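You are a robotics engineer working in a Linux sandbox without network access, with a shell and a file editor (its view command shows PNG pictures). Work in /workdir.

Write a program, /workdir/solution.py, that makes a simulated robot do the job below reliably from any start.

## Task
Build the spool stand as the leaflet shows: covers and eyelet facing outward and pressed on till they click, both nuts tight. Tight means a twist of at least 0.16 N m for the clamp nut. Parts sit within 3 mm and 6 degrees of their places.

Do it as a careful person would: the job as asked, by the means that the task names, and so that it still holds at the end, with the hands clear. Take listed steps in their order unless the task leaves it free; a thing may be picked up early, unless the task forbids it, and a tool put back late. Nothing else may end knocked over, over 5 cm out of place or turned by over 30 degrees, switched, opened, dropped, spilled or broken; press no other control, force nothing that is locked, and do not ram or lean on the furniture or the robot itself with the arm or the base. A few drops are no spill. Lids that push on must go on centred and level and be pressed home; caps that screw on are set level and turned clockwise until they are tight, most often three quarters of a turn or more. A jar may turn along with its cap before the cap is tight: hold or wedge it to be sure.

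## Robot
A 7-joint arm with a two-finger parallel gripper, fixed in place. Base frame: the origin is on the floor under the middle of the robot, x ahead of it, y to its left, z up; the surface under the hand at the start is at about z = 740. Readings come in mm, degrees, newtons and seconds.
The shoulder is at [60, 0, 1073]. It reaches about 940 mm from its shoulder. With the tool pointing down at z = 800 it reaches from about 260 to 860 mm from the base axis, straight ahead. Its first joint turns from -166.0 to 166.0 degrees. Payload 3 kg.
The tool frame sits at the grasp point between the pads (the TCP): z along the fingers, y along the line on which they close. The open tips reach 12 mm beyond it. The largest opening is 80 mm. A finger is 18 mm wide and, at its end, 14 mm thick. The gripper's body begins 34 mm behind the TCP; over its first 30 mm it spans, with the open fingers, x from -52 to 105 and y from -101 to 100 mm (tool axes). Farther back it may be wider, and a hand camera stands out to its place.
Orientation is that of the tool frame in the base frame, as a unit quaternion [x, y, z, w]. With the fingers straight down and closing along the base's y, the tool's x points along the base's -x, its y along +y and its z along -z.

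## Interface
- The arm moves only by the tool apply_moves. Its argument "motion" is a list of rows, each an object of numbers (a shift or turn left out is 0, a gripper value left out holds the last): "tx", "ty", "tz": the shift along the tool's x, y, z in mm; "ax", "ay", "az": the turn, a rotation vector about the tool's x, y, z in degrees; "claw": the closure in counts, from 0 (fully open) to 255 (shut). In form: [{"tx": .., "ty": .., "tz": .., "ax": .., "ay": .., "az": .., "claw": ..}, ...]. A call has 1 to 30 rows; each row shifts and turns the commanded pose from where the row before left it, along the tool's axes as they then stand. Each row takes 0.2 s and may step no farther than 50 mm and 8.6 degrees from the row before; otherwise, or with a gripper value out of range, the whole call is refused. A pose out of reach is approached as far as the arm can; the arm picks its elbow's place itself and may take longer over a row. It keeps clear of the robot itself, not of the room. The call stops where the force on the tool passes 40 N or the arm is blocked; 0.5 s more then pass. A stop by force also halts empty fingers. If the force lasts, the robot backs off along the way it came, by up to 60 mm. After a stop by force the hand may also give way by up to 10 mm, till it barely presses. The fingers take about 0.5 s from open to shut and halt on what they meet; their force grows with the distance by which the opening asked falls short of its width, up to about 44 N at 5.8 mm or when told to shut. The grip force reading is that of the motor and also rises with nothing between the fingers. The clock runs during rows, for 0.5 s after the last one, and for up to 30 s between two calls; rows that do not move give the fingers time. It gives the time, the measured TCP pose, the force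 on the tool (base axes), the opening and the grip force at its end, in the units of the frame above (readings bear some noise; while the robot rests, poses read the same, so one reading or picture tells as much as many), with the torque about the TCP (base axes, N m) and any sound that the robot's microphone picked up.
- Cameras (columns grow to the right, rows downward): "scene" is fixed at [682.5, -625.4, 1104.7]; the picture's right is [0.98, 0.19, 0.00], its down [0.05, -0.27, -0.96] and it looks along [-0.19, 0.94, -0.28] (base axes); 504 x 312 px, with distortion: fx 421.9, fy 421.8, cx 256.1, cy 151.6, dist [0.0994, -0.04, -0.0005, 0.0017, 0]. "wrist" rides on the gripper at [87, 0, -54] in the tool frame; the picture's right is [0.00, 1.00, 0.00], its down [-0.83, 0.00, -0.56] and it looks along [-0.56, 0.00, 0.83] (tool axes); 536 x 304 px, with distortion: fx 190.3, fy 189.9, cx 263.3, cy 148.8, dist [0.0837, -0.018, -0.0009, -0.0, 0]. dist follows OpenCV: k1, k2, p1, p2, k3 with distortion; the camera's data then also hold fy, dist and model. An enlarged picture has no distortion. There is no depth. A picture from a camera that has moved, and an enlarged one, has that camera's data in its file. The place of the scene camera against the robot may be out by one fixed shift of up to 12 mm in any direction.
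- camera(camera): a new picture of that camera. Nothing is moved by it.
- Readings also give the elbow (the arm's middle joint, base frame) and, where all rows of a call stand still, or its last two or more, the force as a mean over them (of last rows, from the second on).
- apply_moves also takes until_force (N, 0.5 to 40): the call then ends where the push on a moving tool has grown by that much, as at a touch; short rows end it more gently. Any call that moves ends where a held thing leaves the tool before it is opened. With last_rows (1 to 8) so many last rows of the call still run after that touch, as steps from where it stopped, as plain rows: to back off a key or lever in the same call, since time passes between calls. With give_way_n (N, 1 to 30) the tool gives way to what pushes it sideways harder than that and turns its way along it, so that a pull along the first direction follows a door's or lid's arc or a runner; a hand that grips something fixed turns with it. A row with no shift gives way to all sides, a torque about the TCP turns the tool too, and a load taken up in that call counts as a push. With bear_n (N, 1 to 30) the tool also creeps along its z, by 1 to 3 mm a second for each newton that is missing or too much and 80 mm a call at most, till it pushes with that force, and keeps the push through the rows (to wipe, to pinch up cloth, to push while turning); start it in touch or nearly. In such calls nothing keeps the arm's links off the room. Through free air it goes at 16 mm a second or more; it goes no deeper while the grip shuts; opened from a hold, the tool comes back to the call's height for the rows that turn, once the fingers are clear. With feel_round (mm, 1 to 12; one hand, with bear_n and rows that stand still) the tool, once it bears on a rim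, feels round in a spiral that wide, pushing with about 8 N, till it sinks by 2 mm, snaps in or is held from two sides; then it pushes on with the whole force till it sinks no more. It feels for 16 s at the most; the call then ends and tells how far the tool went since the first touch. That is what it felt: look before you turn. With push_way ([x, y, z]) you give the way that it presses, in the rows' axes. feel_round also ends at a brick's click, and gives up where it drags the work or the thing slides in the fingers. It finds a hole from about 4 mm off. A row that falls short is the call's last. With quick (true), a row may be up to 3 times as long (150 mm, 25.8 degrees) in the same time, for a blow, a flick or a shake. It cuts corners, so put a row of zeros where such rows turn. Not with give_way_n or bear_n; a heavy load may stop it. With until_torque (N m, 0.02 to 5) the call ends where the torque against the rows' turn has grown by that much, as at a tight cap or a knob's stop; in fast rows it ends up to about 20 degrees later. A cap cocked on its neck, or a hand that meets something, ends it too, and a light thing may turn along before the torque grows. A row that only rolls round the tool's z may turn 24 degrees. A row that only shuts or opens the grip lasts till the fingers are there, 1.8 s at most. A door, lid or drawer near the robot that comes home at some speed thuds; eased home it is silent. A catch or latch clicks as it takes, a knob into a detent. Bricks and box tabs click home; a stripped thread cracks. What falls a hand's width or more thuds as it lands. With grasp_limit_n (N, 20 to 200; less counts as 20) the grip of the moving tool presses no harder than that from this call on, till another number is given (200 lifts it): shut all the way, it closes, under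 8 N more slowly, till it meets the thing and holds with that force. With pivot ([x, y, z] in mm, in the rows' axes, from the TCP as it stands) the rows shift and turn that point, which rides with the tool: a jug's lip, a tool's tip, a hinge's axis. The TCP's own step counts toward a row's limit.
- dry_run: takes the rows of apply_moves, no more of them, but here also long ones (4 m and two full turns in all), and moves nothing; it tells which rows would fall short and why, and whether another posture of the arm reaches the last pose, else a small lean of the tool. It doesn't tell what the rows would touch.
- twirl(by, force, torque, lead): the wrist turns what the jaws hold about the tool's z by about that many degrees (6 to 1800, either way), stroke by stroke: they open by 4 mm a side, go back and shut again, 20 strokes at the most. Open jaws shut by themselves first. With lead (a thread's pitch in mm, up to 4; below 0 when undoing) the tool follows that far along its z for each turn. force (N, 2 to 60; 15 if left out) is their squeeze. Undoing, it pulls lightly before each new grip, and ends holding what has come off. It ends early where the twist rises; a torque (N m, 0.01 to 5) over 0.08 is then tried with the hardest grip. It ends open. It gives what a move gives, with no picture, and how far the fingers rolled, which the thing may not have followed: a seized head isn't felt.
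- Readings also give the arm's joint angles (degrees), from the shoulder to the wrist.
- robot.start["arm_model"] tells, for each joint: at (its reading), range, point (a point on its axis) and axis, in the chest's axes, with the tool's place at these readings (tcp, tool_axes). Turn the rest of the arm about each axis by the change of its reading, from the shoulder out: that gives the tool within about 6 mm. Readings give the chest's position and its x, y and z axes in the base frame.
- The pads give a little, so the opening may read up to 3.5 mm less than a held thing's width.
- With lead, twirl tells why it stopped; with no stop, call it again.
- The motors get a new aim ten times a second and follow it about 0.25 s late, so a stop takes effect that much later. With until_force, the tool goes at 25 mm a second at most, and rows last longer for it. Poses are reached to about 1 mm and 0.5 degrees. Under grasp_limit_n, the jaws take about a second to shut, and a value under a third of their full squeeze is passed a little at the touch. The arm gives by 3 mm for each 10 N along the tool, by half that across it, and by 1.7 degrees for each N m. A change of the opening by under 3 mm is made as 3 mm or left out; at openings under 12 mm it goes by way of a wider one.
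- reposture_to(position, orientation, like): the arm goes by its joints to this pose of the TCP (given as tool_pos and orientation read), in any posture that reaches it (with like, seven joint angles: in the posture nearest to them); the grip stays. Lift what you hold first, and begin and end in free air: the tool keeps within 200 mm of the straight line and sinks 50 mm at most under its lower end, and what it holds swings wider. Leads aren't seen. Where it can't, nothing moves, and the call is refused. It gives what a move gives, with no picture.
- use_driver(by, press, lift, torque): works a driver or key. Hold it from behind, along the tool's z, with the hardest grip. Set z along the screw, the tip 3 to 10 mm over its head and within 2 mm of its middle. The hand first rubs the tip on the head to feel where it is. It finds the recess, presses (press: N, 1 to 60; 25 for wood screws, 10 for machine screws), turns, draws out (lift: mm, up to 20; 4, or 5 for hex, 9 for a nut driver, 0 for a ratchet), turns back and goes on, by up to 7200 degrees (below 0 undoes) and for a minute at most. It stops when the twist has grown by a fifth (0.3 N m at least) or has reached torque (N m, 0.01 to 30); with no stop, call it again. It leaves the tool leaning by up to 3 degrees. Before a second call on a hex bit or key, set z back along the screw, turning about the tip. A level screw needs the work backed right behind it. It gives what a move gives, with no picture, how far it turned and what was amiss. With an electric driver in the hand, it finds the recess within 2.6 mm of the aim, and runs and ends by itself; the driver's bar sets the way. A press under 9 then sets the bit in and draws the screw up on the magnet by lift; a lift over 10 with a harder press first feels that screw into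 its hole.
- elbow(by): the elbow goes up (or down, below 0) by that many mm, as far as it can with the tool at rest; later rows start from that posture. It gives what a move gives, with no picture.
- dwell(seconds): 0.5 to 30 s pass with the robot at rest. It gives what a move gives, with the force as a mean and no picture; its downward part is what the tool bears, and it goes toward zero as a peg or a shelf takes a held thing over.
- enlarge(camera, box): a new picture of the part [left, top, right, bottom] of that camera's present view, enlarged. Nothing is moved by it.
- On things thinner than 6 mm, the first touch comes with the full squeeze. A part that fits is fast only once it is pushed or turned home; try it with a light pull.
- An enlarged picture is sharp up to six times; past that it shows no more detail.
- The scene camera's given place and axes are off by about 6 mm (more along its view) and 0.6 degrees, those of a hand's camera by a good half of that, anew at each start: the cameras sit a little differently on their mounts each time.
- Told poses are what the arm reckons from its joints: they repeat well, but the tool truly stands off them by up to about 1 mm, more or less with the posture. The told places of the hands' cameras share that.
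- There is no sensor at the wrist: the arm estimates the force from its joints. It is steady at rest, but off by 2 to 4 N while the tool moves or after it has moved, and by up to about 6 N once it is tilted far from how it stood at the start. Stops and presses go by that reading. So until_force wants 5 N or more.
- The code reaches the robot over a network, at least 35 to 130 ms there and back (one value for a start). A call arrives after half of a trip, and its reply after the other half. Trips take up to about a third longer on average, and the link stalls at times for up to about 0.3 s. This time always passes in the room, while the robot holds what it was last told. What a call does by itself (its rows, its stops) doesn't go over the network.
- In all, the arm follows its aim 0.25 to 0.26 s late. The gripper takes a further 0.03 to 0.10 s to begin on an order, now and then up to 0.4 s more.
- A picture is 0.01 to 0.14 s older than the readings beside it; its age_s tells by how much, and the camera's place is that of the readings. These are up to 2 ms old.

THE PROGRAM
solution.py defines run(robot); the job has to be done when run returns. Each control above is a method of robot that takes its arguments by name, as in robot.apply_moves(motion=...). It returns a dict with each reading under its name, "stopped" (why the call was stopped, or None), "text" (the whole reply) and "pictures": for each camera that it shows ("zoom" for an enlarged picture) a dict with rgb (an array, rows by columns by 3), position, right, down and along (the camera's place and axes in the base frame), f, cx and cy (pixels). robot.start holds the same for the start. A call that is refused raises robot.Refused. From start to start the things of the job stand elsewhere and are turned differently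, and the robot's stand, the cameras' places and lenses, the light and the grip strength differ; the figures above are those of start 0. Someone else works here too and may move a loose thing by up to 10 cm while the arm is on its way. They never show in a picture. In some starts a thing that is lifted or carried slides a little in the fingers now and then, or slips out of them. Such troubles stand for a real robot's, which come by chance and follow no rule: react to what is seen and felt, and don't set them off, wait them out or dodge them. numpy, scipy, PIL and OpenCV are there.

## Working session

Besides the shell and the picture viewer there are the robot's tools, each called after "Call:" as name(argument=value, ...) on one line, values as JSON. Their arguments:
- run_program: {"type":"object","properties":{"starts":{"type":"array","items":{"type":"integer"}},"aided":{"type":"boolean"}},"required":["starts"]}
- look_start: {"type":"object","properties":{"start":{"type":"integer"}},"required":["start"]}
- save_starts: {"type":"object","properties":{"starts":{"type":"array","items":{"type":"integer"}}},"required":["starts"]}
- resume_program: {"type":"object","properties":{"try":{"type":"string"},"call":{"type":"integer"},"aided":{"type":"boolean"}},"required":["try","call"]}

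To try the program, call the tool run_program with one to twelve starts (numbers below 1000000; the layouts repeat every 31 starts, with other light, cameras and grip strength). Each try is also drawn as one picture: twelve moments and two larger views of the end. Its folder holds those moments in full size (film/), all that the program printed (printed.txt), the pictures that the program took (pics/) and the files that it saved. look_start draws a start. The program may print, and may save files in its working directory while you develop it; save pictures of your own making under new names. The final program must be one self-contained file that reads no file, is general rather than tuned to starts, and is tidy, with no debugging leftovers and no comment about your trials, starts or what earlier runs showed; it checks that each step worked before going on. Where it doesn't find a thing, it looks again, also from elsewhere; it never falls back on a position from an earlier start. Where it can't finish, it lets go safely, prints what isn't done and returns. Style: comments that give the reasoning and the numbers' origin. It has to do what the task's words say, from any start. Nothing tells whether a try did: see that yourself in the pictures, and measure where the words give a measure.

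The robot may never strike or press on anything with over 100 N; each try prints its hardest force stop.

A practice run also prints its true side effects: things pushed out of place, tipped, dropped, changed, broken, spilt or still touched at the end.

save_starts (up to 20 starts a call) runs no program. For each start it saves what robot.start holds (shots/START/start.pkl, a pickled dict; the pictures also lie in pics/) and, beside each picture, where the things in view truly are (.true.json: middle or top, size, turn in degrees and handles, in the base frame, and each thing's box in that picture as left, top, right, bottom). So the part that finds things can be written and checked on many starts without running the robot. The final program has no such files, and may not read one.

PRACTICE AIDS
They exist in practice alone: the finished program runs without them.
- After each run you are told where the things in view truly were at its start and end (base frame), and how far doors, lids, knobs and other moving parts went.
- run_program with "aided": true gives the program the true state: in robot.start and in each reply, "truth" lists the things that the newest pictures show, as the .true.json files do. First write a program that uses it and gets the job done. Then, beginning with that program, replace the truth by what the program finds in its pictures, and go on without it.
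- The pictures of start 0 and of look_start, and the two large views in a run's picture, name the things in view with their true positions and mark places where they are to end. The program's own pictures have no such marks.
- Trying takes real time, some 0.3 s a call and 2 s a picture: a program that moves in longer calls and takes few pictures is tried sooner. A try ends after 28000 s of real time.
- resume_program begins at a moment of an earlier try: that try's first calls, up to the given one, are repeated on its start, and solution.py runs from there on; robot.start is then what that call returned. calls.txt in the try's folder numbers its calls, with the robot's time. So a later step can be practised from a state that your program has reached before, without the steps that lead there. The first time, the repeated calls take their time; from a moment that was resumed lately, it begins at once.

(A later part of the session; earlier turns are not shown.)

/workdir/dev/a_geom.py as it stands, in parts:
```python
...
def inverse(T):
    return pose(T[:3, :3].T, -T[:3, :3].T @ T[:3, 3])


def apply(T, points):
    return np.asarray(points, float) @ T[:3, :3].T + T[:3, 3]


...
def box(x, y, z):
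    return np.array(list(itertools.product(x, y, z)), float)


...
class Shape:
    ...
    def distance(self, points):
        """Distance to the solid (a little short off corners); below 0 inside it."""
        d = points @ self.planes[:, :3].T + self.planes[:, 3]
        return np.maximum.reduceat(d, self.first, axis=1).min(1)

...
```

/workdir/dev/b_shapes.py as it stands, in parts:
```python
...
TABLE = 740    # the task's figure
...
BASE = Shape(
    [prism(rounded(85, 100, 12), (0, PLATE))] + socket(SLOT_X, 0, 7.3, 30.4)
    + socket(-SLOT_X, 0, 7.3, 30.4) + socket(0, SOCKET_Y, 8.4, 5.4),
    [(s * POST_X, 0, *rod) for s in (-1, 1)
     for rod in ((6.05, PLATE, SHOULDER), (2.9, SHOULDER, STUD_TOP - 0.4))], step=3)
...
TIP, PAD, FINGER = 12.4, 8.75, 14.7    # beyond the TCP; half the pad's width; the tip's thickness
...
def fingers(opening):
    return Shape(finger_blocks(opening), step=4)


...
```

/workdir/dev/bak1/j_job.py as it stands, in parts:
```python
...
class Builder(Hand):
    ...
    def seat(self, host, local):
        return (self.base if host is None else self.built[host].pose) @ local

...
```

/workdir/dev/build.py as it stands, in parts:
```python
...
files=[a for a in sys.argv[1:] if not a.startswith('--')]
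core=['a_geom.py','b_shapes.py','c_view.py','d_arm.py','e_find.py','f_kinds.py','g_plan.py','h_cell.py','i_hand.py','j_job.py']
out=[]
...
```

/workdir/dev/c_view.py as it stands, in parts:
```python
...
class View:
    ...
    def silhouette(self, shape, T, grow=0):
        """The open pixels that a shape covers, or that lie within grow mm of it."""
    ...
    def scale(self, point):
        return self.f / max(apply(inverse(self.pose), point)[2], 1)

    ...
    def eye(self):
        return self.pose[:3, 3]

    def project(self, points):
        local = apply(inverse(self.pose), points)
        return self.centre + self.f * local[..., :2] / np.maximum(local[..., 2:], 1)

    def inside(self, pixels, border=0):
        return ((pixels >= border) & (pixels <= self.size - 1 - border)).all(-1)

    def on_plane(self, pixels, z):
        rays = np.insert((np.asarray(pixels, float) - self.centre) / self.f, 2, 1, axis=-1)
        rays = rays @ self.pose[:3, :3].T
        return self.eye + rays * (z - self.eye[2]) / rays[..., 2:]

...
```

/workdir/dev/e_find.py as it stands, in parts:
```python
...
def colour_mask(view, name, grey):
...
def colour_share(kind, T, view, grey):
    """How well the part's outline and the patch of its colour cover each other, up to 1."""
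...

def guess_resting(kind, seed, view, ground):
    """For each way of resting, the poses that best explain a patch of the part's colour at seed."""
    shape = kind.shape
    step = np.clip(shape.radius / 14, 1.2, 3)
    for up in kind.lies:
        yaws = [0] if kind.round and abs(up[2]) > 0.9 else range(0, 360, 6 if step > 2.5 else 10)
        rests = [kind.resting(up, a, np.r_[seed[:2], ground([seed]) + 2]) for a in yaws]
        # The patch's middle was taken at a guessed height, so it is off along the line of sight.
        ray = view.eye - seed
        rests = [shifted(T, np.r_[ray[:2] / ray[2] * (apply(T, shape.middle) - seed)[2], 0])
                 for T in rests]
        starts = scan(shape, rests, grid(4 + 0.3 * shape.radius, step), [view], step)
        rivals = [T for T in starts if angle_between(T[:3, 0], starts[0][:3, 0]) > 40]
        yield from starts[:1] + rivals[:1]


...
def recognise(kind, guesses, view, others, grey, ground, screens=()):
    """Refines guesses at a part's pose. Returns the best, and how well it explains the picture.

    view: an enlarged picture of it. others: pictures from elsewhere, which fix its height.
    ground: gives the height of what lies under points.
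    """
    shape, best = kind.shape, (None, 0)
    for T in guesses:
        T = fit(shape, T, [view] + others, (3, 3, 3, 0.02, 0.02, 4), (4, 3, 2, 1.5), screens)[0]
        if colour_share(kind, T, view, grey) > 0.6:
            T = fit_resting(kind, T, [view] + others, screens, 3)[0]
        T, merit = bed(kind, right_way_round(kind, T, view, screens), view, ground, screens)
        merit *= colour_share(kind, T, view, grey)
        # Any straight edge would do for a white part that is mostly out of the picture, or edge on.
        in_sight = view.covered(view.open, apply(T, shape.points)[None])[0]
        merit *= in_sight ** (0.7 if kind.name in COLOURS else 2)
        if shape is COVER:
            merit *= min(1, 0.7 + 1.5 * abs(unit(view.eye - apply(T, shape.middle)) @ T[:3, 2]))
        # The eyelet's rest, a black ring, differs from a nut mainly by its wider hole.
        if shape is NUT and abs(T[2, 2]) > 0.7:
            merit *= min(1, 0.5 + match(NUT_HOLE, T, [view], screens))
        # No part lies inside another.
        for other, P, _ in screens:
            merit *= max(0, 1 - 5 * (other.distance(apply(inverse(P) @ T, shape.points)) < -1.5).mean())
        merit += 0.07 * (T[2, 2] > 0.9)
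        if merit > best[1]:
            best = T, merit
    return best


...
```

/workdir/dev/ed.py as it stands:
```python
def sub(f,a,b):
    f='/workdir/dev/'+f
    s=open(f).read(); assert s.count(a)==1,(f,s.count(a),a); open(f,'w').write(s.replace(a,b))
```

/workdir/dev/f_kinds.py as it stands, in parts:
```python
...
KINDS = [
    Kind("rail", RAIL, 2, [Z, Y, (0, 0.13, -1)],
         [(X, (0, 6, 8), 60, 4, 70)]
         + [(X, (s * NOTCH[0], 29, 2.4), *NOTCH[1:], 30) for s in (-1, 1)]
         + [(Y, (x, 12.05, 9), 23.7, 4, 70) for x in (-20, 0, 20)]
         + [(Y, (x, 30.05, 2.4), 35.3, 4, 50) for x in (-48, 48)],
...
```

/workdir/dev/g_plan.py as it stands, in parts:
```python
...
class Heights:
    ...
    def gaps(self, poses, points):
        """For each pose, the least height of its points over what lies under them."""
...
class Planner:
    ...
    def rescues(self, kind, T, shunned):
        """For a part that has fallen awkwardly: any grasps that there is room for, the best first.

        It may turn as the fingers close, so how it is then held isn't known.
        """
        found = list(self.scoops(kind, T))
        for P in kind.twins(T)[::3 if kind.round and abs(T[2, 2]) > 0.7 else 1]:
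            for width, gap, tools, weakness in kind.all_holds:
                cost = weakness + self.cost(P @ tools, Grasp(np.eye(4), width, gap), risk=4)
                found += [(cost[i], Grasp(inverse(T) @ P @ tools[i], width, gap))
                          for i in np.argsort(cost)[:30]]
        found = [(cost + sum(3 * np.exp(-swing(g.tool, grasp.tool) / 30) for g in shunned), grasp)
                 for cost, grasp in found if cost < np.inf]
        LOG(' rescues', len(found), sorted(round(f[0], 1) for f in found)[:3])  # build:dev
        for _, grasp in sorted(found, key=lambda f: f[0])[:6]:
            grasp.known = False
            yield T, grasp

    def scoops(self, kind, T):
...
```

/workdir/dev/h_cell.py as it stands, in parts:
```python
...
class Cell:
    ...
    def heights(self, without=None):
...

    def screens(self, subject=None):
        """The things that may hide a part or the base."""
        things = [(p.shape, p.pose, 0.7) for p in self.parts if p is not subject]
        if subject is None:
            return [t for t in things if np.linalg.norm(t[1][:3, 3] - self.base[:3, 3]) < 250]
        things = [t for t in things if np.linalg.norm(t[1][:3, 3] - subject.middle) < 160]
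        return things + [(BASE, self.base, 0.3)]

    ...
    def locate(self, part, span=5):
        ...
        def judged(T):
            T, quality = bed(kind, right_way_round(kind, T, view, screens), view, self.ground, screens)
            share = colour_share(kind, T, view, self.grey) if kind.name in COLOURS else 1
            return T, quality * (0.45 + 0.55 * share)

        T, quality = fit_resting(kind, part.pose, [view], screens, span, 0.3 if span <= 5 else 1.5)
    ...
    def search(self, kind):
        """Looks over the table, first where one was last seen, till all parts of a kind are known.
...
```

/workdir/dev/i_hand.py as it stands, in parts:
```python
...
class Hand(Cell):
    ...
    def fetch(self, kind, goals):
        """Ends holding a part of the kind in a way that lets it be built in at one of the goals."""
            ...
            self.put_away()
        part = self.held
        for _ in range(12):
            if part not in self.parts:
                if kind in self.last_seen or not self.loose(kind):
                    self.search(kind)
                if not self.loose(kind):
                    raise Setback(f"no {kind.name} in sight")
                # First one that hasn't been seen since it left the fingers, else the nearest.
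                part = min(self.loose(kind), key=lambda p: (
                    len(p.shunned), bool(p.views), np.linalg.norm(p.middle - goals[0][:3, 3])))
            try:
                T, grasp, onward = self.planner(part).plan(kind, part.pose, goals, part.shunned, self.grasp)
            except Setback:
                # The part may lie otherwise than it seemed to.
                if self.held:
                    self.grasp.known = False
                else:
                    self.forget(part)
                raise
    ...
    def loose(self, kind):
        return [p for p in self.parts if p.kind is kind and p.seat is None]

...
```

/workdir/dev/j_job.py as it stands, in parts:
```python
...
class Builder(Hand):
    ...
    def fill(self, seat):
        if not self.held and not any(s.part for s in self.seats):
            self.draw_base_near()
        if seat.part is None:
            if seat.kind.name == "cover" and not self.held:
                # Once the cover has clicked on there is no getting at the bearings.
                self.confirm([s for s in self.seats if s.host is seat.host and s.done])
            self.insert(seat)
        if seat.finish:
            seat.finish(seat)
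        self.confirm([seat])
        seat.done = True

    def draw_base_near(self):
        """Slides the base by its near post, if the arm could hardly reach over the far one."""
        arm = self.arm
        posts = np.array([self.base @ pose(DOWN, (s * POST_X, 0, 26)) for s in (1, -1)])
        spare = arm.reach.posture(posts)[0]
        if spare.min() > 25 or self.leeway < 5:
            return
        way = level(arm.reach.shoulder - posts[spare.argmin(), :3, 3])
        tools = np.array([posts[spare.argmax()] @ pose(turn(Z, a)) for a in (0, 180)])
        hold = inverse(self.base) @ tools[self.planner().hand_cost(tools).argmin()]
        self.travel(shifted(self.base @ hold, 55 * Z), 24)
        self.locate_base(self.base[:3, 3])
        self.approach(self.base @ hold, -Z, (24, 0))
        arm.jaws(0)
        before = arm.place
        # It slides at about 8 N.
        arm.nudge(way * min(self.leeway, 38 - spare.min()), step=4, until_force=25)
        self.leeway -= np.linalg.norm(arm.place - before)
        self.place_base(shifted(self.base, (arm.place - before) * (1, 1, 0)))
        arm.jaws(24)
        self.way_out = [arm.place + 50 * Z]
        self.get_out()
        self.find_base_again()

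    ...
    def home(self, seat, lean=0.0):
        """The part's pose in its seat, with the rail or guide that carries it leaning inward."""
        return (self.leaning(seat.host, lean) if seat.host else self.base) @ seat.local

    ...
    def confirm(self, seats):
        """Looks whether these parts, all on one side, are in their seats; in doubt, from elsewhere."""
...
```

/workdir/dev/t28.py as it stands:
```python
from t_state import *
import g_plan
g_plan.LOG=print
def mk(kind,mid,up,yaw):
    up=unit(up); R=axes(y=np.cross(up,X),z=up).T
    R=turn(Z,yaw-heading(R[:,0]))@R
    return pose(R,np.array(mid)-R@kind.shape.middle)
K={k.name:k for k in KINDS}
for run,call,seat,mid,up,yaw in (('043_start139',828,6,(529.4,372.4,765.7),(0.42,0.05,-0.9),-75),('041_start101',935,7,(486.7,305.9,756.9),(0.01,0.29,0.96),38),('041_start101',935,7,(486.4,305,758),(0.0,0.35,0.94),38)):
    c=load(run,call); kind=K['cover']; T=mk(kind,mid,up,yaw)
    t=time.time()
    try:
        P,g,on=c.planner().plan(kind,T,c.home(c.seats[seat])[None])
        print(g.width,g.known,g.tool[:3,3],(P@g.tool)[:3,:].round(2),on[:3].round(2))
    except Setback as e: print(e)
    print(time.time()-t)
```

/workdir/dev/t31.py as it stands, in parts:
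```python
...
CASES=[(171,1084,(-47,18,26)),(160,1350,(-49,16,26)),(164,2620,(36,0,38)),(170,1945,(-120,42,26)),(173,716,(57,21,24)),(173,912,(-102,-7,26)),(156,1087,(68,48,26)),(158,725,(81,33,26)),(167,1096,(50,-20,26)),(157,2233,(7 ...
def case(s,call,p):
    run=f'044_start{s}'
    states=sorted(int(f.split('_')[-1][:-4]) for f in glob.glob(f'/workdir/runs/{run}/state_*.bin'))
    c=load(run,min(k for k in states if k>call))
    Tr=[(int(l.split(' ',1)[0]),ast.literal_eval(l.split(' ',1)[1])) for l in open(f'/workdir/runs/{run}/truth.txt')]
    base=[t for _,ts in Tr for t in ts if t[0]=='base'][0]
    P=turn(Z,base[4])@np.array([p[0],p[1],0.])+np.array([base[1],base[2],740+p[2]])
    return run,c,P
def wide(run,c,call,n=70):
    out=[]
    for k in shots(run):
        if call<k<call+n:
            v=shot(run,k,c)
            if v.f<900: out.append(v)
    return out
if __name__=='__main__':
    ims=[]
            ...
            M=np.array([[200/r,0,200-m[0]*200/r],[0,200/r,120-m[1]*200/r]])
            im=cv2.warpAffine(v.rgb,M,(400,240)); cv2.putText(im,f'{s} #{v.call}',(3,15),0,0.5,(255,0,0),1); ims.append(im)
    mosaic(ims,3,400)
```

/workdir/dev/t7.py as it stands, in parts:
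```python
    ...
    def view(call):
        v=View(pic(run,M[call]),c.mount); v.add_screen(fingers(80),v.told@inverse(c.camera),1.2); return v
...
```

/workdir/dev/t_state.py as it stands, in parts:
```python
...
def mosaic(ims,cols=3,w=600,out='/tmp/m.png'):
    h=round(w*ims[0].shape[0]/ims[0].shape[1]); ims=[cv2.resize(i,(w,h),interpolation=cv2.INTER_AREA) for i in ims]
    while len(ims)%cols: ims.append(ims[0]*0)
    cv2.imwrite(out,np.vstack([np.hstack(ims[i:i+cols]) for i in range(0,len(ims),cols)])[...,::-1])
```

```bash
cd /workdir/dev; python3 t30.py 045 | cut -c1-330
```

```text
045_start186
   212 rail [-73  21  92] [(-76, 23, 32, -141, 90)] g*2 IN 
   646 cover [49 -1 86] [(49, -23, 26, 90, 90)] g*2 IN 
   783 cover [-55  12  86] [(-55, 5, 36, -35, 152)] no_cover_in_sight') R0 no_way_to_take_the_cov R0 no_way_to_take_the_cov R0 no_way_to_take_the_cov R0 no_way_to_take_the_cov END
045_start187
   203 rail [-34  16  88] [(-5, 15, 25, -90, 21)] g*3 stopped_in_row_5:_the_ g*3 IN 
   775 cover [58 48 86] [(48, 44, 42, 58, 66)] the_bearing_isn't_in_i R122 R172 g the_fingers_missed_the R172 R54 g R0 no_way_to_take_the_bea R36 g*3 the_base_wasn't_where_*8 END
045_start188
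   180 rail [ 42 -29  91] [] g IN 
   633 cover [46  0 86] [(49, -22, 26, 90, 90)] g*2 IN 
   799 cover [-74  -5  85] [(-92, 12, 12, -71, 0)] g*3 
   896 cover [-96 -15  86] [(-111, -1, 26, -43, 90)] g IN 
045_start189
   229 rail [-30   0  89] [(-29, 2, 37, -89, 86)] g IN 
   643 cover [47  1 82] [(49, 21, 26, 90, 90)] g*2 IN 
   810 cover [-83   8  85] [(-80, 28, 26, -96, 90)] g 
   839 cover [-79  29  85] [(-77, 51, 26, -96, 90)] g IN 
045_start190
   260 rail [ 11 -82  82] [(29, -63, 26, 1, 9)] g*3 IN 
   773 cover [ 72 -17  85] [(94, -24, 7, 86, 167)] g*3 IN 
   1036 cover [-85  -2  85] [(-108, -1, 5, -88, 166)] g*2 
   1114 cover [-80 -11  86] [(-80, -27, 26, -86, 90)] g IN 
045_start191
   197 rail [-42   4  92] [(-26, 18, 29, -65, 0)] g*3 IN 
   692 cover [47  0 81] [(48, 20, 26, 91, 90)] g*2 IN 
   833 cover [-48   1  81] [(-49, 22, 26, -89, 90)] g*2 
   891 cover [-80  -4  85] [(-82, -27, 26, -93, 90)] g IN 
045_start192
   223 rail [39 68 91] [(37, 68, 32, 2, 90)] g*2 IN 
   685 cover [ 77 -32  85] [(65, -49, 22, 115, 26)] stopped_in_row_2:_the_ g*3 stopped_in_row_3:_the_*4 stopped_in_row_8:_the_ stopped_in_row_3:_the_*3 stopped_in_row_8:_the_ END
045_start193
   205 rail [-55  44  81] [(-35, 79, 17, -24, 0)] g*3 IN 
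   693 cover [49  1 85] [(50, -20, 26, 90, 90)] g*2 IN 
   828 cover [-48  -1  81] [(-48, -20, 26, -90, 90)] g*2 
   900 cover [-44   7  84] [(-33, -6, 46, -39, 139)] R0 no_way_to_take_the_cov R30 R0 no_way_to_take_the_cov no_cover_in_sight') R17 R60*2 g the_fingers_missed_the R60 g the_fingers_missed_the no_cover_in_sight') R23 R60 g the_fingers_missed_the R36 R30 g the_fingers_missed_the END
045_start199
   219 rail [-29   1  91] [] g IN 
   646 cover [47  1 80] [(49, 21, 26, 91, 90)] g IN 
   765 cover [-48   1  80] [(-48, -19, 26, -90, 90)] g*2 stopped_in_row_2:_the_ g 
   837 cover [-49   0  84] [(-48, 22, 26, -90, 90)] g*2 IN 
045_start200
   190 rail [-104  -30   88] [(-89, -27, 16, -77, 15)] g*3 IN 
   674 cover [84 -9 85] [(83, -28, 26, 86, 90)] g IN 
   816 cover [-86 -44  87] [(-80, -25, 28, -132, 99)] g 
   848 cover [-65 -11  84] [(-55, 14, 26, -105, 90)] g IN 
045_start203
   204 rail [-30   1  89] [(-33, -2, 37, -90, 93)] g the_rail_has_slid_in_t g IN 
   665 cover [49  0 80] [(49, -17, 26, 89, 90)] g*2 IN 
   811 cover [-82  -6  85] [(-83, -25, 26, -87, 90)] g 
   858 cover [-83 -26  85] [(-82, -43, 26, -87, 90)] g IN 
045_start205
   168 rail [-29  -1  89] [(-4, 2, 32, 89, 91)] g IN 
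   587 cover [49 -1 85] [(16, -16, 26, 89, 90)] g IN 
   725 cover [-71  53  86] [(-132, 60, 9, -66, 174)] g*3 
   809 cover [-49   0  82] [(-82, -13, 26, -91, 90)] g the_arm_fell_short') g IN 
```

```bash
cd /workdir/runs; sed -n '/#685 DROP/,$p' 045_start192/log.txt | grep -v " seed " | cut -c1-170 | head -60; echo; sed -n '/#775 DROP/,$p' 045_start187/log.txt | cut -c1-170 | head -70
```

```text
1079 #685 DROP cover [77 -32 85]
1082 #688 STEP 6 cover 2616
1085 #691 base 0.71 [-0.23 -0.24 -0.16] [-0.01 0.06 -0.03] 740.3
1085 #691 host 0.67 [0.13 0.02 -1.38] [-0.1 0.2 -0.1]
1085 #692 confirm bearing 0.95 [-0.3 0.1 1.7] [0.4 -0.3 0]
1085 #693 confirm bearing 0.93 [0 -0.3 0.3] [0.3 0.3 0]
1088 #703 cost 20.5
1088 #703 plan cover w 35.3 tcp [-40.5 17.6 15] z [-0.26 0 -0.97] cam 0.05 to ([316 539 748] [0 0 1])
1113 #706 locate cover 5 0.65 [-0.5 -0.8 2] [553.5 375.5 762.5] [0.2 0.36 0.91]
1120 #712 SETBACK Setback("stopped in row 2: the force on the tool changed by as much as was asked; the commanded pose now lies on the row's line as far along as the tool
1127 #721 STEP 6 cover 2684
1129 #723 base 0.8 [0 0.06 0.14] [0.06 -0.04 0.05] 740.44
1129 #723 host 0.79 [0.01 -0.06 -0.21] [0 0.2 -0.2]
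1129 #724 confirm bearing 0.94 [-0.2 0 1.8] [0.3 -0.3 0]
1129 #725 confirm bearing 0.93 [0 -0.4 0.4] [0.2 0.3 0]
1129 #725 cost 22.3
1129 #725 plan cover w 35.3 tcp [-43.5 17.6 15] z [0.26 0 -0.97] cam -0.26 to ([885 102 748] [0 0 1])
1146 #728 locate cover 5 0.78 [0.5 -1.1 0] [837.9 210.7 759.8] [0 0 1]
1154 #735 grip -0.5 28.2 [0.51 0.84 -0.23] [-0.1 0.1 0] [-0.8 -2.6 0.7] [47.4 77.9 -49.1 59.2 41.9 54.4 55.6]
1160 #739 inspect 0.9 0.89 0.9 0.0 [([0.3 -0.3 -0.2] [0.1 -0.2 0.2]) ([0.6 -0.3 -0.4] [0.2 -0.2 0.2])]
1171 #747 put [0.56 0 -0.7] [-0.3 0.3 -0.1] [24.3 66.4 -26.7 68.8 45.6 41.7 -50.1]
1176 #750 cost 13.8
1176 #750 plan cover w 48.4 tcp [-32.8 22.5 14.5] z [0 -0.74 -0.67] cam 0.74 to ([688 204 748] [0 1 0])
1192 #753 locate cover 5 0.84 [-1.4 0.2 0] [874.8 117.1 751.8] [0 0 1]
1200 #760 grip -1.0 27.8 [0.71 0.1 0.35] [0 0.2 -0.1] [1.5 -2.8 0.3] [44.3 81.1 -49.5 66.2 0.9 38.9 -89.5]
1206 #764 inspect 0.9 0.89 0.9 0.2 [([0.9 -0.2 -0.1] [-0.3 -0.2 0.1]) ([1.1 -0.2 -0.1] [-0.1 1.4 0.1])]
1216 #771 put [0.39 -0.03 0.74] [-0.3 -0.4 0.2] [7.6 44.5 1 101.6 54.8 52.5 -136.3]
1221 #774 cost 0.0
1221 #774 plan cover w 48.4 tcp [32.8 27 2.5] z [0 -1 0] cam 0.0 to None
1225 #777 locate cover 5 0.82 [0.6 1 0] [689.3 201 765.7] [0 1 0]
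1232 #784 grip -0.7 27.5 [0.48 -0.03 0.21] [-0.5 -0.3 0.3] [-1.4 1.1 2.1] [33.6 51.2 -18.9 89.4 22 43.3 -97.3]
1238 #788 inspect 0.9 0.9 0.9 0.0 [([0.3 0.1 -0.2] [0.2 0.1 -0.2]) ([0.5 0 -0.3] [0.3 0.1 -0.1])]
1238 #789 base 0.63 [-0.37 -0.4 -0.35] [-0.15 0.03 -0.04] 740.09
1238 #789 host 0.74 [0.04 -0.06 -0.35] [0.5 0.2 -0.2]
1242 #791 SETBACK Setback("stopped in row 3: the force on the tool changed by as much as was asked; the commanded pose now lies on the row's line as far along as the tool
1246 #798 STEP 6 cover 2824
1246 #798 cost 0.0
1246 #798 plan cover w 48.4 tcp [32.9 26.4 2.8] z [0 -1 -0.01] cam 0.24 to None
1248 #800 inspect 0.9 0.86 0.88 0.1 [([0.2 0 -0.5] [0 0 -0.3]) ([0.5 -0.1 -0.7] [0.1 -0.2 -0.2])]
1248 #801 base 0.69 [0.23 0.02 0.15] [0.02 0.02 -0.03] 740.24
1248 #801 host 0.71 [-0.05 0.03 -0.02] [0.5 0.2 -0.2]
1252 #803 SETBACK Setback("stopped in row 3: the force on the tool changed by as much as was asked; the commanded pose now lies on the row's line as far along as the tool
1256 #810 STEP 6 cover 2839
1256 #810 cost 0.0
1256 #810 plan cover w 48.4 tcp [32.9 26 2.7] z [0 -1 -0.01] cam 0.24 to None
1259 #812 inspect 0.9 0.88 0.89 0.0 [([0.2 0.2 0] [0 0.1 -0.1]) ([0.2 0.2 0] [0 0.2 -0.1])]
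1259 #813 base 0.62 [-0.1 0.33 -0.03] [0 0.01 -0.01] 740.2
1259 #813 host 0.71 [-0.05 0.03 0.13] [0.6 0.2 -0.1]
1263 #815 SETBACK Setback("stopped in row 3: the force on the tool changed by as much as was asked; the commanded pose now lies on the row's line as far along as the tool
1267 #822 STEP 6 cover 2853
1267 #822 cost 0.0
1267 #822 plan cover w 48.4 tcp [33 25.9 2.5] z [0 -1 -0.01] cam 0.25 to None
1270 #824 inspect 0.9 0.87 0.87 0.1 [([-0.2 -0.1 0] [0 0 0]) ([-0.3 0 0.1] [0 0.2 -0.1])]
1270 #825 base 0.62 [0.12 -0.1 -0.01] [0 -0.02 0.05] 740.19
1270 #825 host 0.72 [-0.01 0.05 -0.01] [0.6 0.2 -0.1]
1274 #827 SETBACK Setback("stopped in row 3: the force on the tool changed by as much as was asked; the commanded pose now lies on the row's line as far along as the tool
1277 #834 STEP 6 cover 2866
1277 #834 cost 0.0
1277 #834 plan cover w 48.4 tcp [33 25.9 2.7] z [-0.01 -1 -0.01] cam 0.25 to None
1280 #836 inspect 0.9 0.82 0.87 0.0 [([-0.1 -0.1 -0.3] [0 -0.1 -0.1]) ([-0.1 -0.1 -0.4] [0.1 0 -0.1])]

1292 #775 DROP cover [58 48 86]
1295 #778 STEP 6 cover 2112
1303 #781 base 0.62 [-0.14 0.12 -0.15] [0.05 0 -0.02] 739.93
1303 #781 host 0.56 [-0.26 0.1 0.12] [0.5 0.1 -0.1]
1303 #782 confirm bearing 0.38 [0.1 -0.1 0.2] [0.4 -0.3 0]
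1303 #783 confirm bearing 0.97 [-0.2 0.1 1.6] [1.5 0.1 0]
1306 #785 base 0.79 [0.1 -0.31 0.47] [-0.02 -0.12 -0.19] 740.4
1306 #785 host 0.48 [0.16 -0.14 0.01] [1.6 0.1 -0.1]
1306 #786 confirm bearing 0.39 [-0.1 -0.1 0.1] [-0.1 -0.1 0]
1306 #786 SETBACK Setback("the bearing isn't in its seat")
1307 #787 STEP 2 bearing 2124
1312 #794 seed bearing 0 [493 236] 0.07 ([488.7 229.7 751.5] [0 0 1])
1312 #795 seed bearing 0 [598 245] 0.07 ([599.8 246.8 755] [0 0 1])
1312 #796 seed bearing 0 [565 345] 0.1 ([568.8 350.3 759] [0 1 0])
1312 #797 seed bearing 0 [689 148] 0.07 ([695.4 140.3 751.5] [0 0 1])
1312 #798 seed cover 0 [601 208] 0.24 ([619.6 213.8 751.8] [0 0 1])
1312 #799 seed cover 2 [533 359] 0.57 ([526.9 359.9 772.9] [-0.16 0.89 0.43])
1324 #806 seed bearing 0 [572 349] 0.12 ([579 356.7 759] [0 1 0])
1328 #813 seed bearing 0 [572 348] 0.09 ([575.3 351.3 759] [0 1 0])
1328 #814 seed bearing 0 [594 348] 0.56 ([589 348.1 759] [0 1 0])
1328 #815 seed bearing 0 [528 392] 0.07 ([529.6 384.8 755] [0 0 1])
1328 #815 cost 4.9
1328 #815 plan bearing w 6.5 tcp [-1.5 13.5 3.5] z [0.26 -0.97 0] cam 0.26 to ([443 505 759] [0 1 0])
1337 #818 toppled? 0.3 0.09 [0 0 1]
1337 #818 locate bearing 5 0.3 [-2.9 0.2 0] [586 348.2 759] [0 1 0]
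1337 #819 locate bearing 22 0.78 [-11.3 -0.2 0] [577.7 347.9 759] [0 1 0]
1337 #819 cost inf
1337 #819 rescues 122 [(0.8) (0.8) (0.8)]
1337 #819 plan bearing w 6.5 tcp [-12 12 3.5] z [0.34 -0.94 0] cam 0.34 to ([426 428 759] [0 1 0])
1344 #821 toppled? 0.45 0.12 [0 0 1]
1344 #821 locate bearing 5 0.45 [-2.7 0.1 0] [575 347.9 759] [0 1 0]
1344 #821 cost inf
1344 #821 rescues 172 [(0.8) (0.8) (0.8)]
1344 #821 plan bearing w 6.5 tcp [-14 10 3.5] z [0.5 -0.87 0] cam 0.5 to ([435 416 759] [0 1 0])
1350 #823 toppled? 0.02 0.12 [0 0 1]
1350 #823 locate bearing 5 0.02 [2.3 -1.6 0] [577.3 346.3 759] [0 1 0]
1359 #830 grip -6.5 27.8 [-0.22 0.46 0.44] [-0.3 -0.4 0] [2.1 1.6 -1.2] [19.9 57.2 14.7 75 -1.7 76.4 22.4]
1360 #831 SETBACK Setback('the fingers missed the bearing')
1362 #833 STEP 2 bearing 2249
1362 #833 cost inf
1362 #833 rescues 172 [(0.8) (0.8) (0.8)]
1362 #833 plan bearing w 6.5 tcp [-14 10 3.5] z [0.5 -0.87 0] cam -0.5 to ([433 416 759] [0 1 0])
1373 #836 locate bearing 5 0.71 [-4.8 2.4 0] [570.2 350.4 759] [0 1 0]
1373 #836 cost inf
1373 #836 rescues 54 [(6.7) (6.7) (7.1)]
1373 #836 plan bearing w 19.642365032767316 tcp [-1.9 6.9 5.2] z [0.31 -0.91 -0.29] cam 0.42 to ([430 419 759] [0 1 0])
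1383 #839 toppled? 0.39 0.12 [0 0 1]
1383 #839 locate bearing 5 0.39 [1.9 3.4 0.3] [572.1 353.8 759.3] [0 0.99 0.12]
1392 #846 grip -6.9 36.7 [0.06 -0.03 -0.33] [0.3 -0.3 0] [2.2 -1.8 -0.7] [21.7 53.1 18.1 83.7 -20.6 71 -0.7]
1412 #863 gone cover
1412 #864 seed bearing 0 [521 237] 0.55 ([521.4 236.5 751.8] [0 0.03 1])
1412 #866 seed bearing 0 [449 250] 0.4 ([445.5 240.9 747] [0 0 1])
1412 #867 seed bearing 0 [446 288] 0.27 ([453 282.1 759] [0 1 0])
1412 #868 seed bearing 0 [457 273] 0.23 ([457.9 272.4 759] [0 1 0])
1412 #869 seed bearing 0 [427 427] 0.29 ([431.3 425.4 759] [0 1 0])
1412 #870 seed bearing 0 [517 370] 0.07 ([519.7 367.5 755] [0 0 1])
1412 #871 seed bearing 0 [510 480] 0.15 ([506.9 470 759] [0 1 0])
1412 #872 seed bearing 0 [338 399] 0.33 ([334.4 399.6 759] [0 1 0])
1412 #873 seed bearing 0 [438 268] 0.17 ([444.9 277.1 759] [0 1 0])
1412 #874 seed bearing 0 [266 744] 0.22 ([258.2 745.5 751] [0 1 0])
1412 #875 seed cover 0 [285 628] 0.19 ([270.8 619 754.9] [0.02 0.66 0.75])
1412 #876 seed cover 0 [482 255] 0.08 ([499.6 276.9 759.7] [0 0 1])
1412 #877 seed cover 0 [756 385] 0.26 ([768.6 397.6 743.8] [0 0 1])
1412 #878 seed cover 0 [346 764] 0.09 ([331.8 773.2 751.8] [0 0 1])
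1412 #879 seed cover 2 [384 384] 0.2 ([386 385.3 763.1] [0.02 0.72 0.69])
1412 #879 cost inf
1412 #879 rescues 0 []
1412 #879 SETBACK Setback('no way to take the bearing')
1435 #880 STEP 2 bearing 2404
1438 #887 seed bearing 0 [447 238] 0.7 ([446.3 238.9 743.5] [0 0 1])
```

```bash
cd /workdir/runs; sed -n '/#783 DROP/,$p' 045_start186/log.txt | awk '!/ seed / || ($(NF-6)+0>0.45)' | cut -c1-150 | head -24; echo; sed -n '/#900 DROP/,$p' 045_start193/log.txt | awk '!/ seed / || ($(NF-6)+0>0.45)'| cut -c1-150 | head -44; cd ../dev; cat > t34.py <<'E'
from t31 import *
ims=[]
for s,call,p in [(186,783,(-55,5,36)),(193,900,(-33,-6,46)),(187,775,(48,44,42)),(192,685,(65,-49,22))]:
    run,c,P=case(s,call,p,'045')
    vs=[v for v in wide(run,c,call) if v.inside(v.project(P),40) and v.eye[2]>850]
    seen=[]
    for v in sorted(vs,key=lambda v:-v.f):
        if all(np.linalg.norm(v.eye-o.eye)>5 for o in seen): seen.append(v)
    seen=sorted(seen,key=lambda v:v.call)[:3]
    for v in seen+[None]*(3-len(seen)):
        if v is None: ims.append(np.zeros((240,400,3),np.uint8)); continue
        m=v.project(P); r=100*v.scale(P)
        M=np.array([[200/r,0,200-m[0]*200/r],[0,200/r,120-m[1]*200/r]])
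        im=cv2.warpAffine(v.rgb,M,(400,240)); cv2.putText(im,f'{s} #{v.call}',(3,15),0,0.5,(255,0,0),1); ims.append(im)
mosaic(ims,3,400)
E
sed -i "s/def case(s,call,p):/def case(s,call,p,r='044'):/; s/run=f'044_start{s}'/run=f'{r}_start{s}'/" t31.py; python3 t34.py
```

```text
1249 #783 DROP cover [-55 12 86]
1253 #786 STEP 7 cover 2041
1256 #789 base 0.66 [-0.07 0.01 -0.13] [0.05 0.1 -0.04] 739.9
1256 #789 host 0.62 [0.13 0.25 0.09] [2.4 0.2 0.1]
1256 #790 confirm bearing 0.95 [-0.1 0.2 1.5] [0.5 0 0]
1256 #791 confirm bearing 0.92 [0.1 0.2 1.4] [1.5 -0.6 0]
1483 #892 seed cover 0 [619 464] 0.47 ([633.9 472.8 751.8] [0 0 1])
1557 #925 raise elbow [-51.5 32 86.4 134.2 -34.6 64.4 26.3]
1627 #960 SETBACK Setback('no cover in sight')
1650 #961 STEP 7 cover 2837
1653 #963 base 0.65 [0.25 -0.42 0.07] [0.02 -0.04 -0.02] 739.97
1653 #963 host 0.57 [0.01 -0.1 -0.01] [2.7 0.2 -0.1]
1653 #964 confirm bearing 0.92 [-0.2 0.2 1.5] [0.5 -0.1 0]
1653 #965 confirm bearing 0.86 [-0.1 0.3 1.4] [0.7 -0.2 0]
1948 #1103 cost inf
1948 #1103 rescues 0 []
1948 #1103 SETBACK Setback('no way to take the cover')
1967 #1104 STEP 7 cover 3313
1971 #1106 base 0.65 [-0.1 0.31 -0.02] [0 0.02 -0.01] 739.95
1971 #1106 host 0.62 [0.01 -0.02 0.06] [2.6 0.2 -0.1]
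1971 #1107 confirm bearing 0.91 [-0.2 0.3 1.4] [1 -0.1 0]
1971 #1108 confirm bearing 0.87 [0.1 0.3 1.3] [1.7 -0.5 0]
2208 #1250 cost inf
2208 #1250 rescues 0 []

1477 #900 DROP cover [-44 7 84]
1480 #903 STEP 7 cover 2453
1484 #906 base 0.71 [0.01 -0.03 -0.18] [0.03 -0.06 0.04] 740.3
1484 #906 host 0.59 [-0.2 -0.14 -0.93] [-0.2 0.1 -0.1]
1484 #907 confirm bearing 0.83 [-0.3 0.3 1.3] [1.5 0.3 0]
1484 #908 confirm bearing 0.75 [-0.2 -0.3 0.4] [0.4 -0.1 0]
1726 #1048 seed cover 2 [797 453] 0.46 ([804.1 466.6 755.9] [0 0.86 -0.51])
1726 #1048 cost inf
1726 #1048 rescues 0 []
1726 #1048 SETBACK Setback('no way to take the cover')
1742 #1049 STEP 7 cover 2887
1745 #1051 base 0.7 [-0.13 0.22 -0.01] [0.02 -0.02 0.03] 740.29
1745 #1051 host 0.6 [-0.11 0.07 -0.16] [0.6 0 0]
1745 #1052 confirm bearing 0.86 [-0.3 0.3 1.4] [1.2 0.3 0]
1745 #1053 confirm bearing 0.82 [-0.1 -0.4 0.5] [-0.1 -0.1 0]
1874 #1145 seed cover 2 [802 467] 0.47 ([803.4 467.5 757.8] [-0.02 0.92 -0.4])
1949 #1187 cost inf
1949 #1187 rescues 30 [(5.5) (5.6) (5.6)]
1949 #1187 plan cover w 5 tcp [-56 43 2.5] z [0.5 -0.87 0] cam -0.43 to ([676 283 748] [0 1 0])
1961 #1190 toppled? 0.25 0.25 [0 0 1]
1961 #1190 locate cover 5 0.25 [7.2 -2.9 -0.1] [805.4 458.1 755.9] [0 0.86 -0.51]
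1961 #1191 toppled? 0.6 0.27 [0 0 1]
1961 #1191 locate cover 22 0.6 [10.8 6.4 1.8] [809 467.4 757.7] [0.01 0.96 -0.28]
1961 #1191 cost inf
1961 #1191 rescues 0 []
1961 #1191 SETBACK Setback('no way to take the cover')
1968 #1192 STEP 7 cover 3203
1973 #1195 base 0.72 [-0.1 -0.1 0.07] [0.02 0.03 -0.05] 740.37
1973 #1195 host 0.59 [-0.02 0.13 0.07] [0.9 0.1 0]
1973 #1196 confirm bearing 0.87 [-0.3 0.3 1.4] [1.1 0.3 0]
1973 #1197 confirm bearing 0.86 [-0.2 -0.3 0.5] [-0.2 0 0]
2213 #1358 SETBACK Setback('no cover in sight')
2223 #1359 STEP 7 cover 3587
2227 #1361 base 0.72 [0.15 -0.06 -0.06] [0 -0.01 0.02] 740.31
2227 #1361 host 0.61 [0.01 -0.19 -0.05] [0.7 0.1 0]
2227 #1362 confirm bearing 0.88 [-0.2 0.3 1.4] [1.2 0.3 0]
2227 #1363 confirm bearing 0.81 [0.1 0.3 1.4] [0.6 0.3 0]
2470 #1509 cost inf
2470 #1509 rescues 17 [(6.7) (6.9) (7.2)]
2470 #1509 plan cover w 5 tcp [-62 41 2.5] z [0.5 -0.87 0] cam -0.43 to ([678 285 748] [0 1 0])
2482 #1512 toppled? 0.26 0.14 [0 0 1]
2482 #1512 locate cover 5 0.26 [6.1 -3.5 0] [806.8 460 755.9] [0 0.87 -0.5]
2482 #1513 toppled? 0.59 0.41 [0 0 1]
2482 #1513 locate cover 22 0.59 [-10.4 -14.7 2.9] [790.3 448.8 758.8] [0.03 0.96 -0.27]
```

View /tmp/m.png

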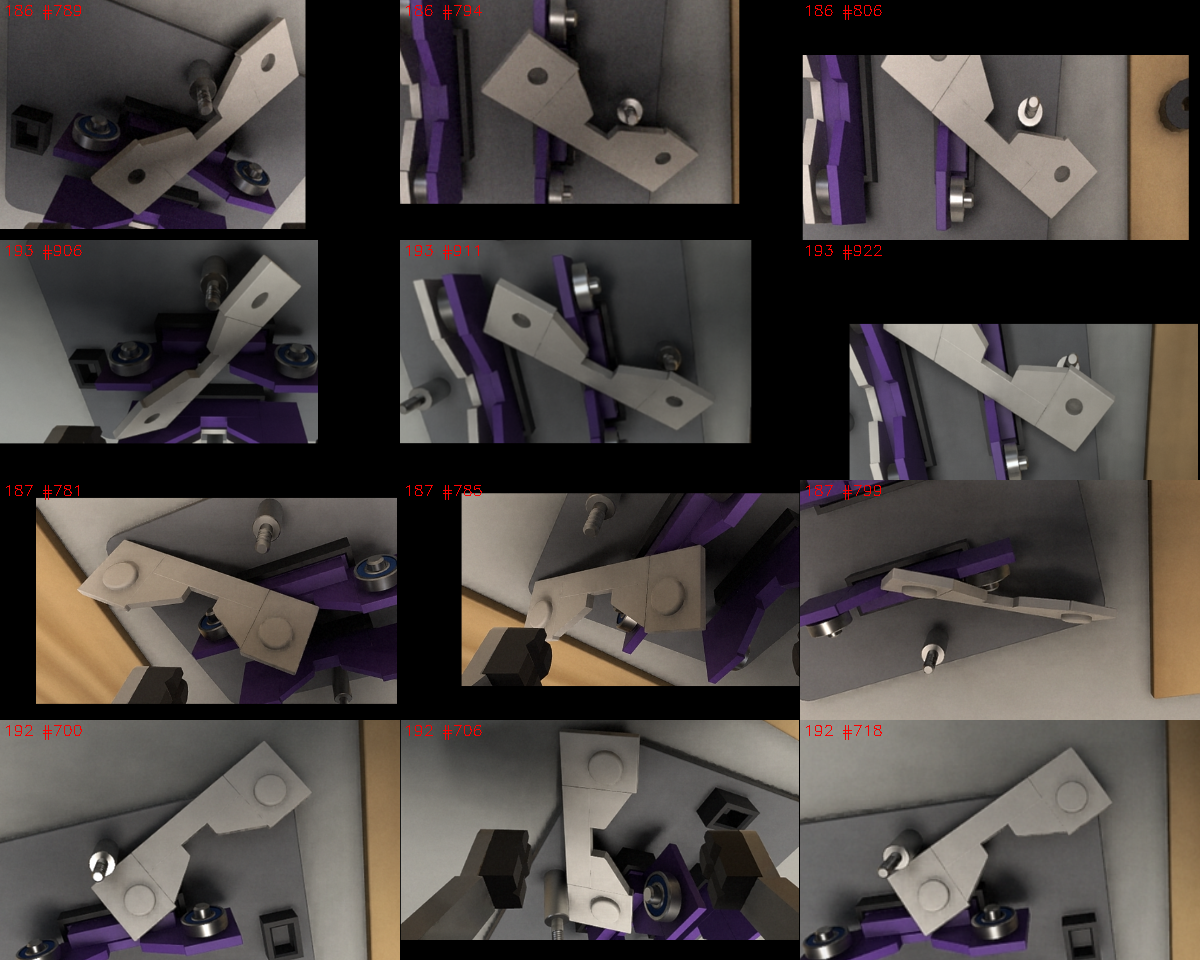

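```bash
cd /workdir/dev; PYTHONPATH=. python3 - <<'E'
from ed import sub
sub('e_find.py','''        # No part lies inside another.
        for other, P, _ in screens:
            merit *= max(0, 1 - 5 * (other.distance(apply(inverse(P) @ T, shape.points)) < -1.5).mean())
''','')
sub('e_find.py','''        merit *= colour_share(kind, T, view, grey)
''','''        merit *= colour_share(kind, T, view, grey) * apart(shape, T, screens)
''')
sub('e_find.py','''def guess_resting(''','''def apart(shape, T, screens):
    """No part lies inside another thing: 1 if it is clear of them, 0 if a fifth of it is in them."""
    inside = sum(other.distance(apply(inverse(P) @ T, shape.points)) < -1.5 for other, P, _ in screens)
    return max(0, 1 - 5 * np.mean(inside))


def guess_resting(''')
sub('h_cell.py','''            return T, quality * (0.45 + 0.55 * share)
''','''            return T, quality * (0.45 + 0.55 * share) * apart(kind.shape, T, screens)
''')
sub('h_cell.py','''    def screens(self, subject=None):''','''    def on_stand(self, part):
        """Whether a loose part lies over the middle of the base, where it is in the way."""
        return (abs(apply(inverse(self.base) @ part.pose, part.shape.hull)[:, :2]) < (70, 75)).all(1).any()

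    def screens(self, subject=None):''')
sub('i_hand.py','''                # First one that hasn't been seen since it left the fingers, else the nearest.
                part = min(self.loose(kind), key=lambda p: (
                    len(p.shunned), bool(p.views), np.linalg.norm(p.middle - goals[0][:3, 3])))
''','''                # First one that is in the way or hasn't been seen since it fell, else the nearest.
                part = min(self.loose(kind), key=lambda p: (
                    len(p.shunned) - 3 * self.on_stand(p), bool(p.views),
                    np.linalg.norm(p.middle - goals[0][:3, 3])))
''')
sub('j_job.py','''            if seat.kind.name == "cover" and not self.held:
                # Once the cover has clicked on there is no getting at the bearings.
                self.confirm([s for s in self.seats if s.host is seat.host and s.done])
''','''            if seat.kind.name == "cover" and not self.held:
                self.check_bearings(seat)
''')
sub('j_job.py','''    def draw_base_near(self):''','''    def check_bearings(self, seat):
        """Once a cover has clicked on there is no getting at them. A fallen one may hide them."""
        if seat.kind in self.last_seen:
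            self.search(seat.kind)
        if any(map(self.on_stand, self.loose(seat.kind))):
            self.fetch(seat.kind, self.home(seat)[None])
        self.confirm([s for s in self.seats if s.host is seat.host and s.done])

    def draw_base_near(self):''')
sub('g_plan.py','''        for _, grasp in sorted(found, key=lambda f: f[0])[:6]:
            grasp.known = False
            yield T, grasp
''','''        grasps = (g for _, g in sorted(found, key=lambda f: f[0]) if not self.catches_more(T, g))
        for grasp in itertools.islice(grasps, 6):
            grasp.known = False
            yield T, grasp

    def catches_more(self, T, grasp):
        """Whether something else, such as a post of the base, would be between the fingers."""
        between = box((-PAD, 0, PAD), np.linspace(-0.5, 0.5, 15) * grasp.width, (TIP - 3,))
        return self.heights.gaps((T @ grasp.tool)[None], between)[0] < -3
''')
E
python3 t35.py 0 18 | cut -c1-110; python3 t28.py | tail -20
```

```text
155 277 [(array([ 1.,  0., -0.]), array([-0.98, -0.09,  0.16]))] 0 2.8
      cost inf
      rescues 116 [np.float64(1.0), np.float64(1.0), np.float64(1.0)]
   plan 4.8 False False True
157 214 [(array([ 1., -1.,  0.]), array([-0.79,  0.01,  0.61]))] 0 8.6
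      cost 7.9
   plan 48.4 True False True
171 1094 [(array([ 2.,  2., -0.]), array([ 1.  , -0.01, -0.  ]))] 0 8.3
      cost inf
      rescues 96 [np.float64(2.4), np.float64(2.4), np.float64(2.5)]
   plan 5 False False True
160 1360 [(array([ 1.,  0., -0.]), array([-1.,  0.,  0.]))] 0 10.3
      cost 6.9
   plan 48.4 True False True
164 2630 [] 1 6.6
164 2638 [] 1 8.7
164 2646 [] 1 19.5
170 1955 [] 0 6.7
170 1963 [(array([-1., -1., -0.]), array([0.71, 0.71, 0.  ]))] 0 5.1
      cost 1.0
   plan 48.4 True True False
173 726 [(array([0., 0., 1.]), array([ 0.89, -0.02, -0.45]))] 0 7.7
      cost 1.1
   plan 48.4 True True False
173 922 [(array([-0.,  0., -0.]), array([ 0.71, -0.7 ,  0.  ]))] 0 4.2
      cost 1.1
   plan 48.4 True True False
156 1097 [(array([-1.,  1., -0.]), array([ 0.96, -0.29,  0.  ]))] 0 7.0
      cost 1.5
   plan 48.4 True True False
158 735 [] 0 5.7
158 743 [] 0 2.9
158 749 [(array([ 3., -3., -0.]), array([-1.  , -0.08, -0.  ]))] 0 15.1
      cost 1.0
   plan 48.4 True True False
167 1106 [(array([-1.,  1., -0.]), array([1.  , 0.01, 0.  ]))] 0 7.5
      cost 7.9
   plan 48.4 True False True
157 2243 [(array([ 1.,  0., -0.]), array([ 1.  , -0.05,  0.  ]))] 0 8.2
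      cost 0.1
   plan 48.4 True True False
157 2527 [(array([ 1., -0., -0.]), array([1., 0., 0.]))] 0 7.5
      cost 8.5
   plan 48.4 True False True
163 1056 [] 0 14.6
163 1064 [] 0 6.6
163 1072 [(array([-1.,  0., -0.]), array([ 0., -0., -1.]))] 0 14.2
      cost inf
      rescues 0 []
   plan no way to take the cover
156 876 [(array([  2.,   3., -11.]), array([ 0.93, -0.36, -0.07]))] 0 3.1
      cost 1.3
   plan 48.4 True True False
171 757 [] 0 4.1
171 764 [] 0 11.0
171 774 [] 0 17.7
172 715 [(array([ 0., -0., -0.]), array([ 1., -0.,  0.]))] 0 10.0
      cost 0.8
   plan 48.4 True True False
170 1722 [] 0 9.6
170 1732 [] 0 6.6
170 1739 [] 0 14.1
 cost inf
 rescues 32 [np.float64(3.5), np.float64(3.6), np.float64(3.7)]
35.3 False [-28.    17.65  -7.5 ] [[  0.24  -0.97  -0.03 522.21]
 [ -0.97  -0.24  -0.1  401.66]
 [  0.09   0.05  -0.99 764.06]] [[  0.81   0.58  -0.   498.65]
 [  0.58  -0.81  -0.   505.05]
 [ -0.     0.    -1.   755.5 ]]
8.768661499023438
 cost inf
 rescues 0 []
no way to take the cover
1.5718517303466797
 cost inf
 rescues 1 [np.float64(8.4)]
48.4 False [-32.8  23.   14.5] [[  0.61  -0.79   0.1  459.78]
 [ -0.78  -0.62  -0.13 285.8 ]
 [  0.17   0.    -0.99 769.94]] [[ -0.63   0.78   0.   390.05]
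 [ -0.78  -0.63   0.   481.66]
 [  0.     0.     1.   748.  ]]
1.7158985137939453
```

```bash
cd /workdir/dev; cat > t37.py <<'E'
from t31 import *
K={k.name:k for k in KINDS}
HEAP=[('cover','045',186,783,(-55,5,36)),('cover','045',193,900,(-33,-6,46)),('cover','045',187,775,(48,44,42)),('cover','045',192,685,(65,-49,22)),('cover','044',171,747,(51,25,22)),('cover','044',170,1712,(63,-28,50)),('cover','044',156,866,(54,29,46)),('cover','044',163,1046,(62,-3,12)),('cover','044',164,679,(43,-35,26)),('cover','044',171,891,(-24,-54,21))]
def pale(view,grey,base):
    rgb=(cv2.GaussianBlur(view.rgb,(0,0),0.8)/grey).astype(np.float32); hsv=cv2.cvtColor(rgb,cv2.COLOR_RGB2HSV)
    size=int(np.clip(50*view.scale(view.on_plane(view.size/2,TABLE)),9,250))
    m=(rgb>1.13*cv2.morphologyEx(rgb,cv2.MORPH_OPEN,np.ones((size,size),np.uint8))).all(2)&(hsv[...,1]<0.17)
    return m&(view.silhouette(BASE,base)>0)
if __name__=='__main__':
  ims=[]
  for name,r,s,call,p in HEAP:
    run,c,P=case(s,call,p,r); allv=wide(run,c,call,45)
    vs=[v for v in allv if v.f<250 and v.eye[2]>900][:2]
    for v in (vs*2)[:2]:
        m=pale(v,c.grey,c.base); im=v.rgb.copy(); im[m]=(0,255,0); im[(colour_mask(v,'cover',c.grey)>0)&m]=(255,0,0)
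        q=v.project(c.base[:3,3]); M=np.array([[1.3,0,150-1.3*q[0]],[0,1.3,150-1.3*q[1]]]); im=cv2.warpAffine(im,M,(300,300)); cv2.putText(im,f'{s} #{v.call}',(3,15),0,0.5,(255,255,0),1); ims.append(im)
  mosaic(ims,6,260)
E
python3 t37.py
```

```text
(no output)
```

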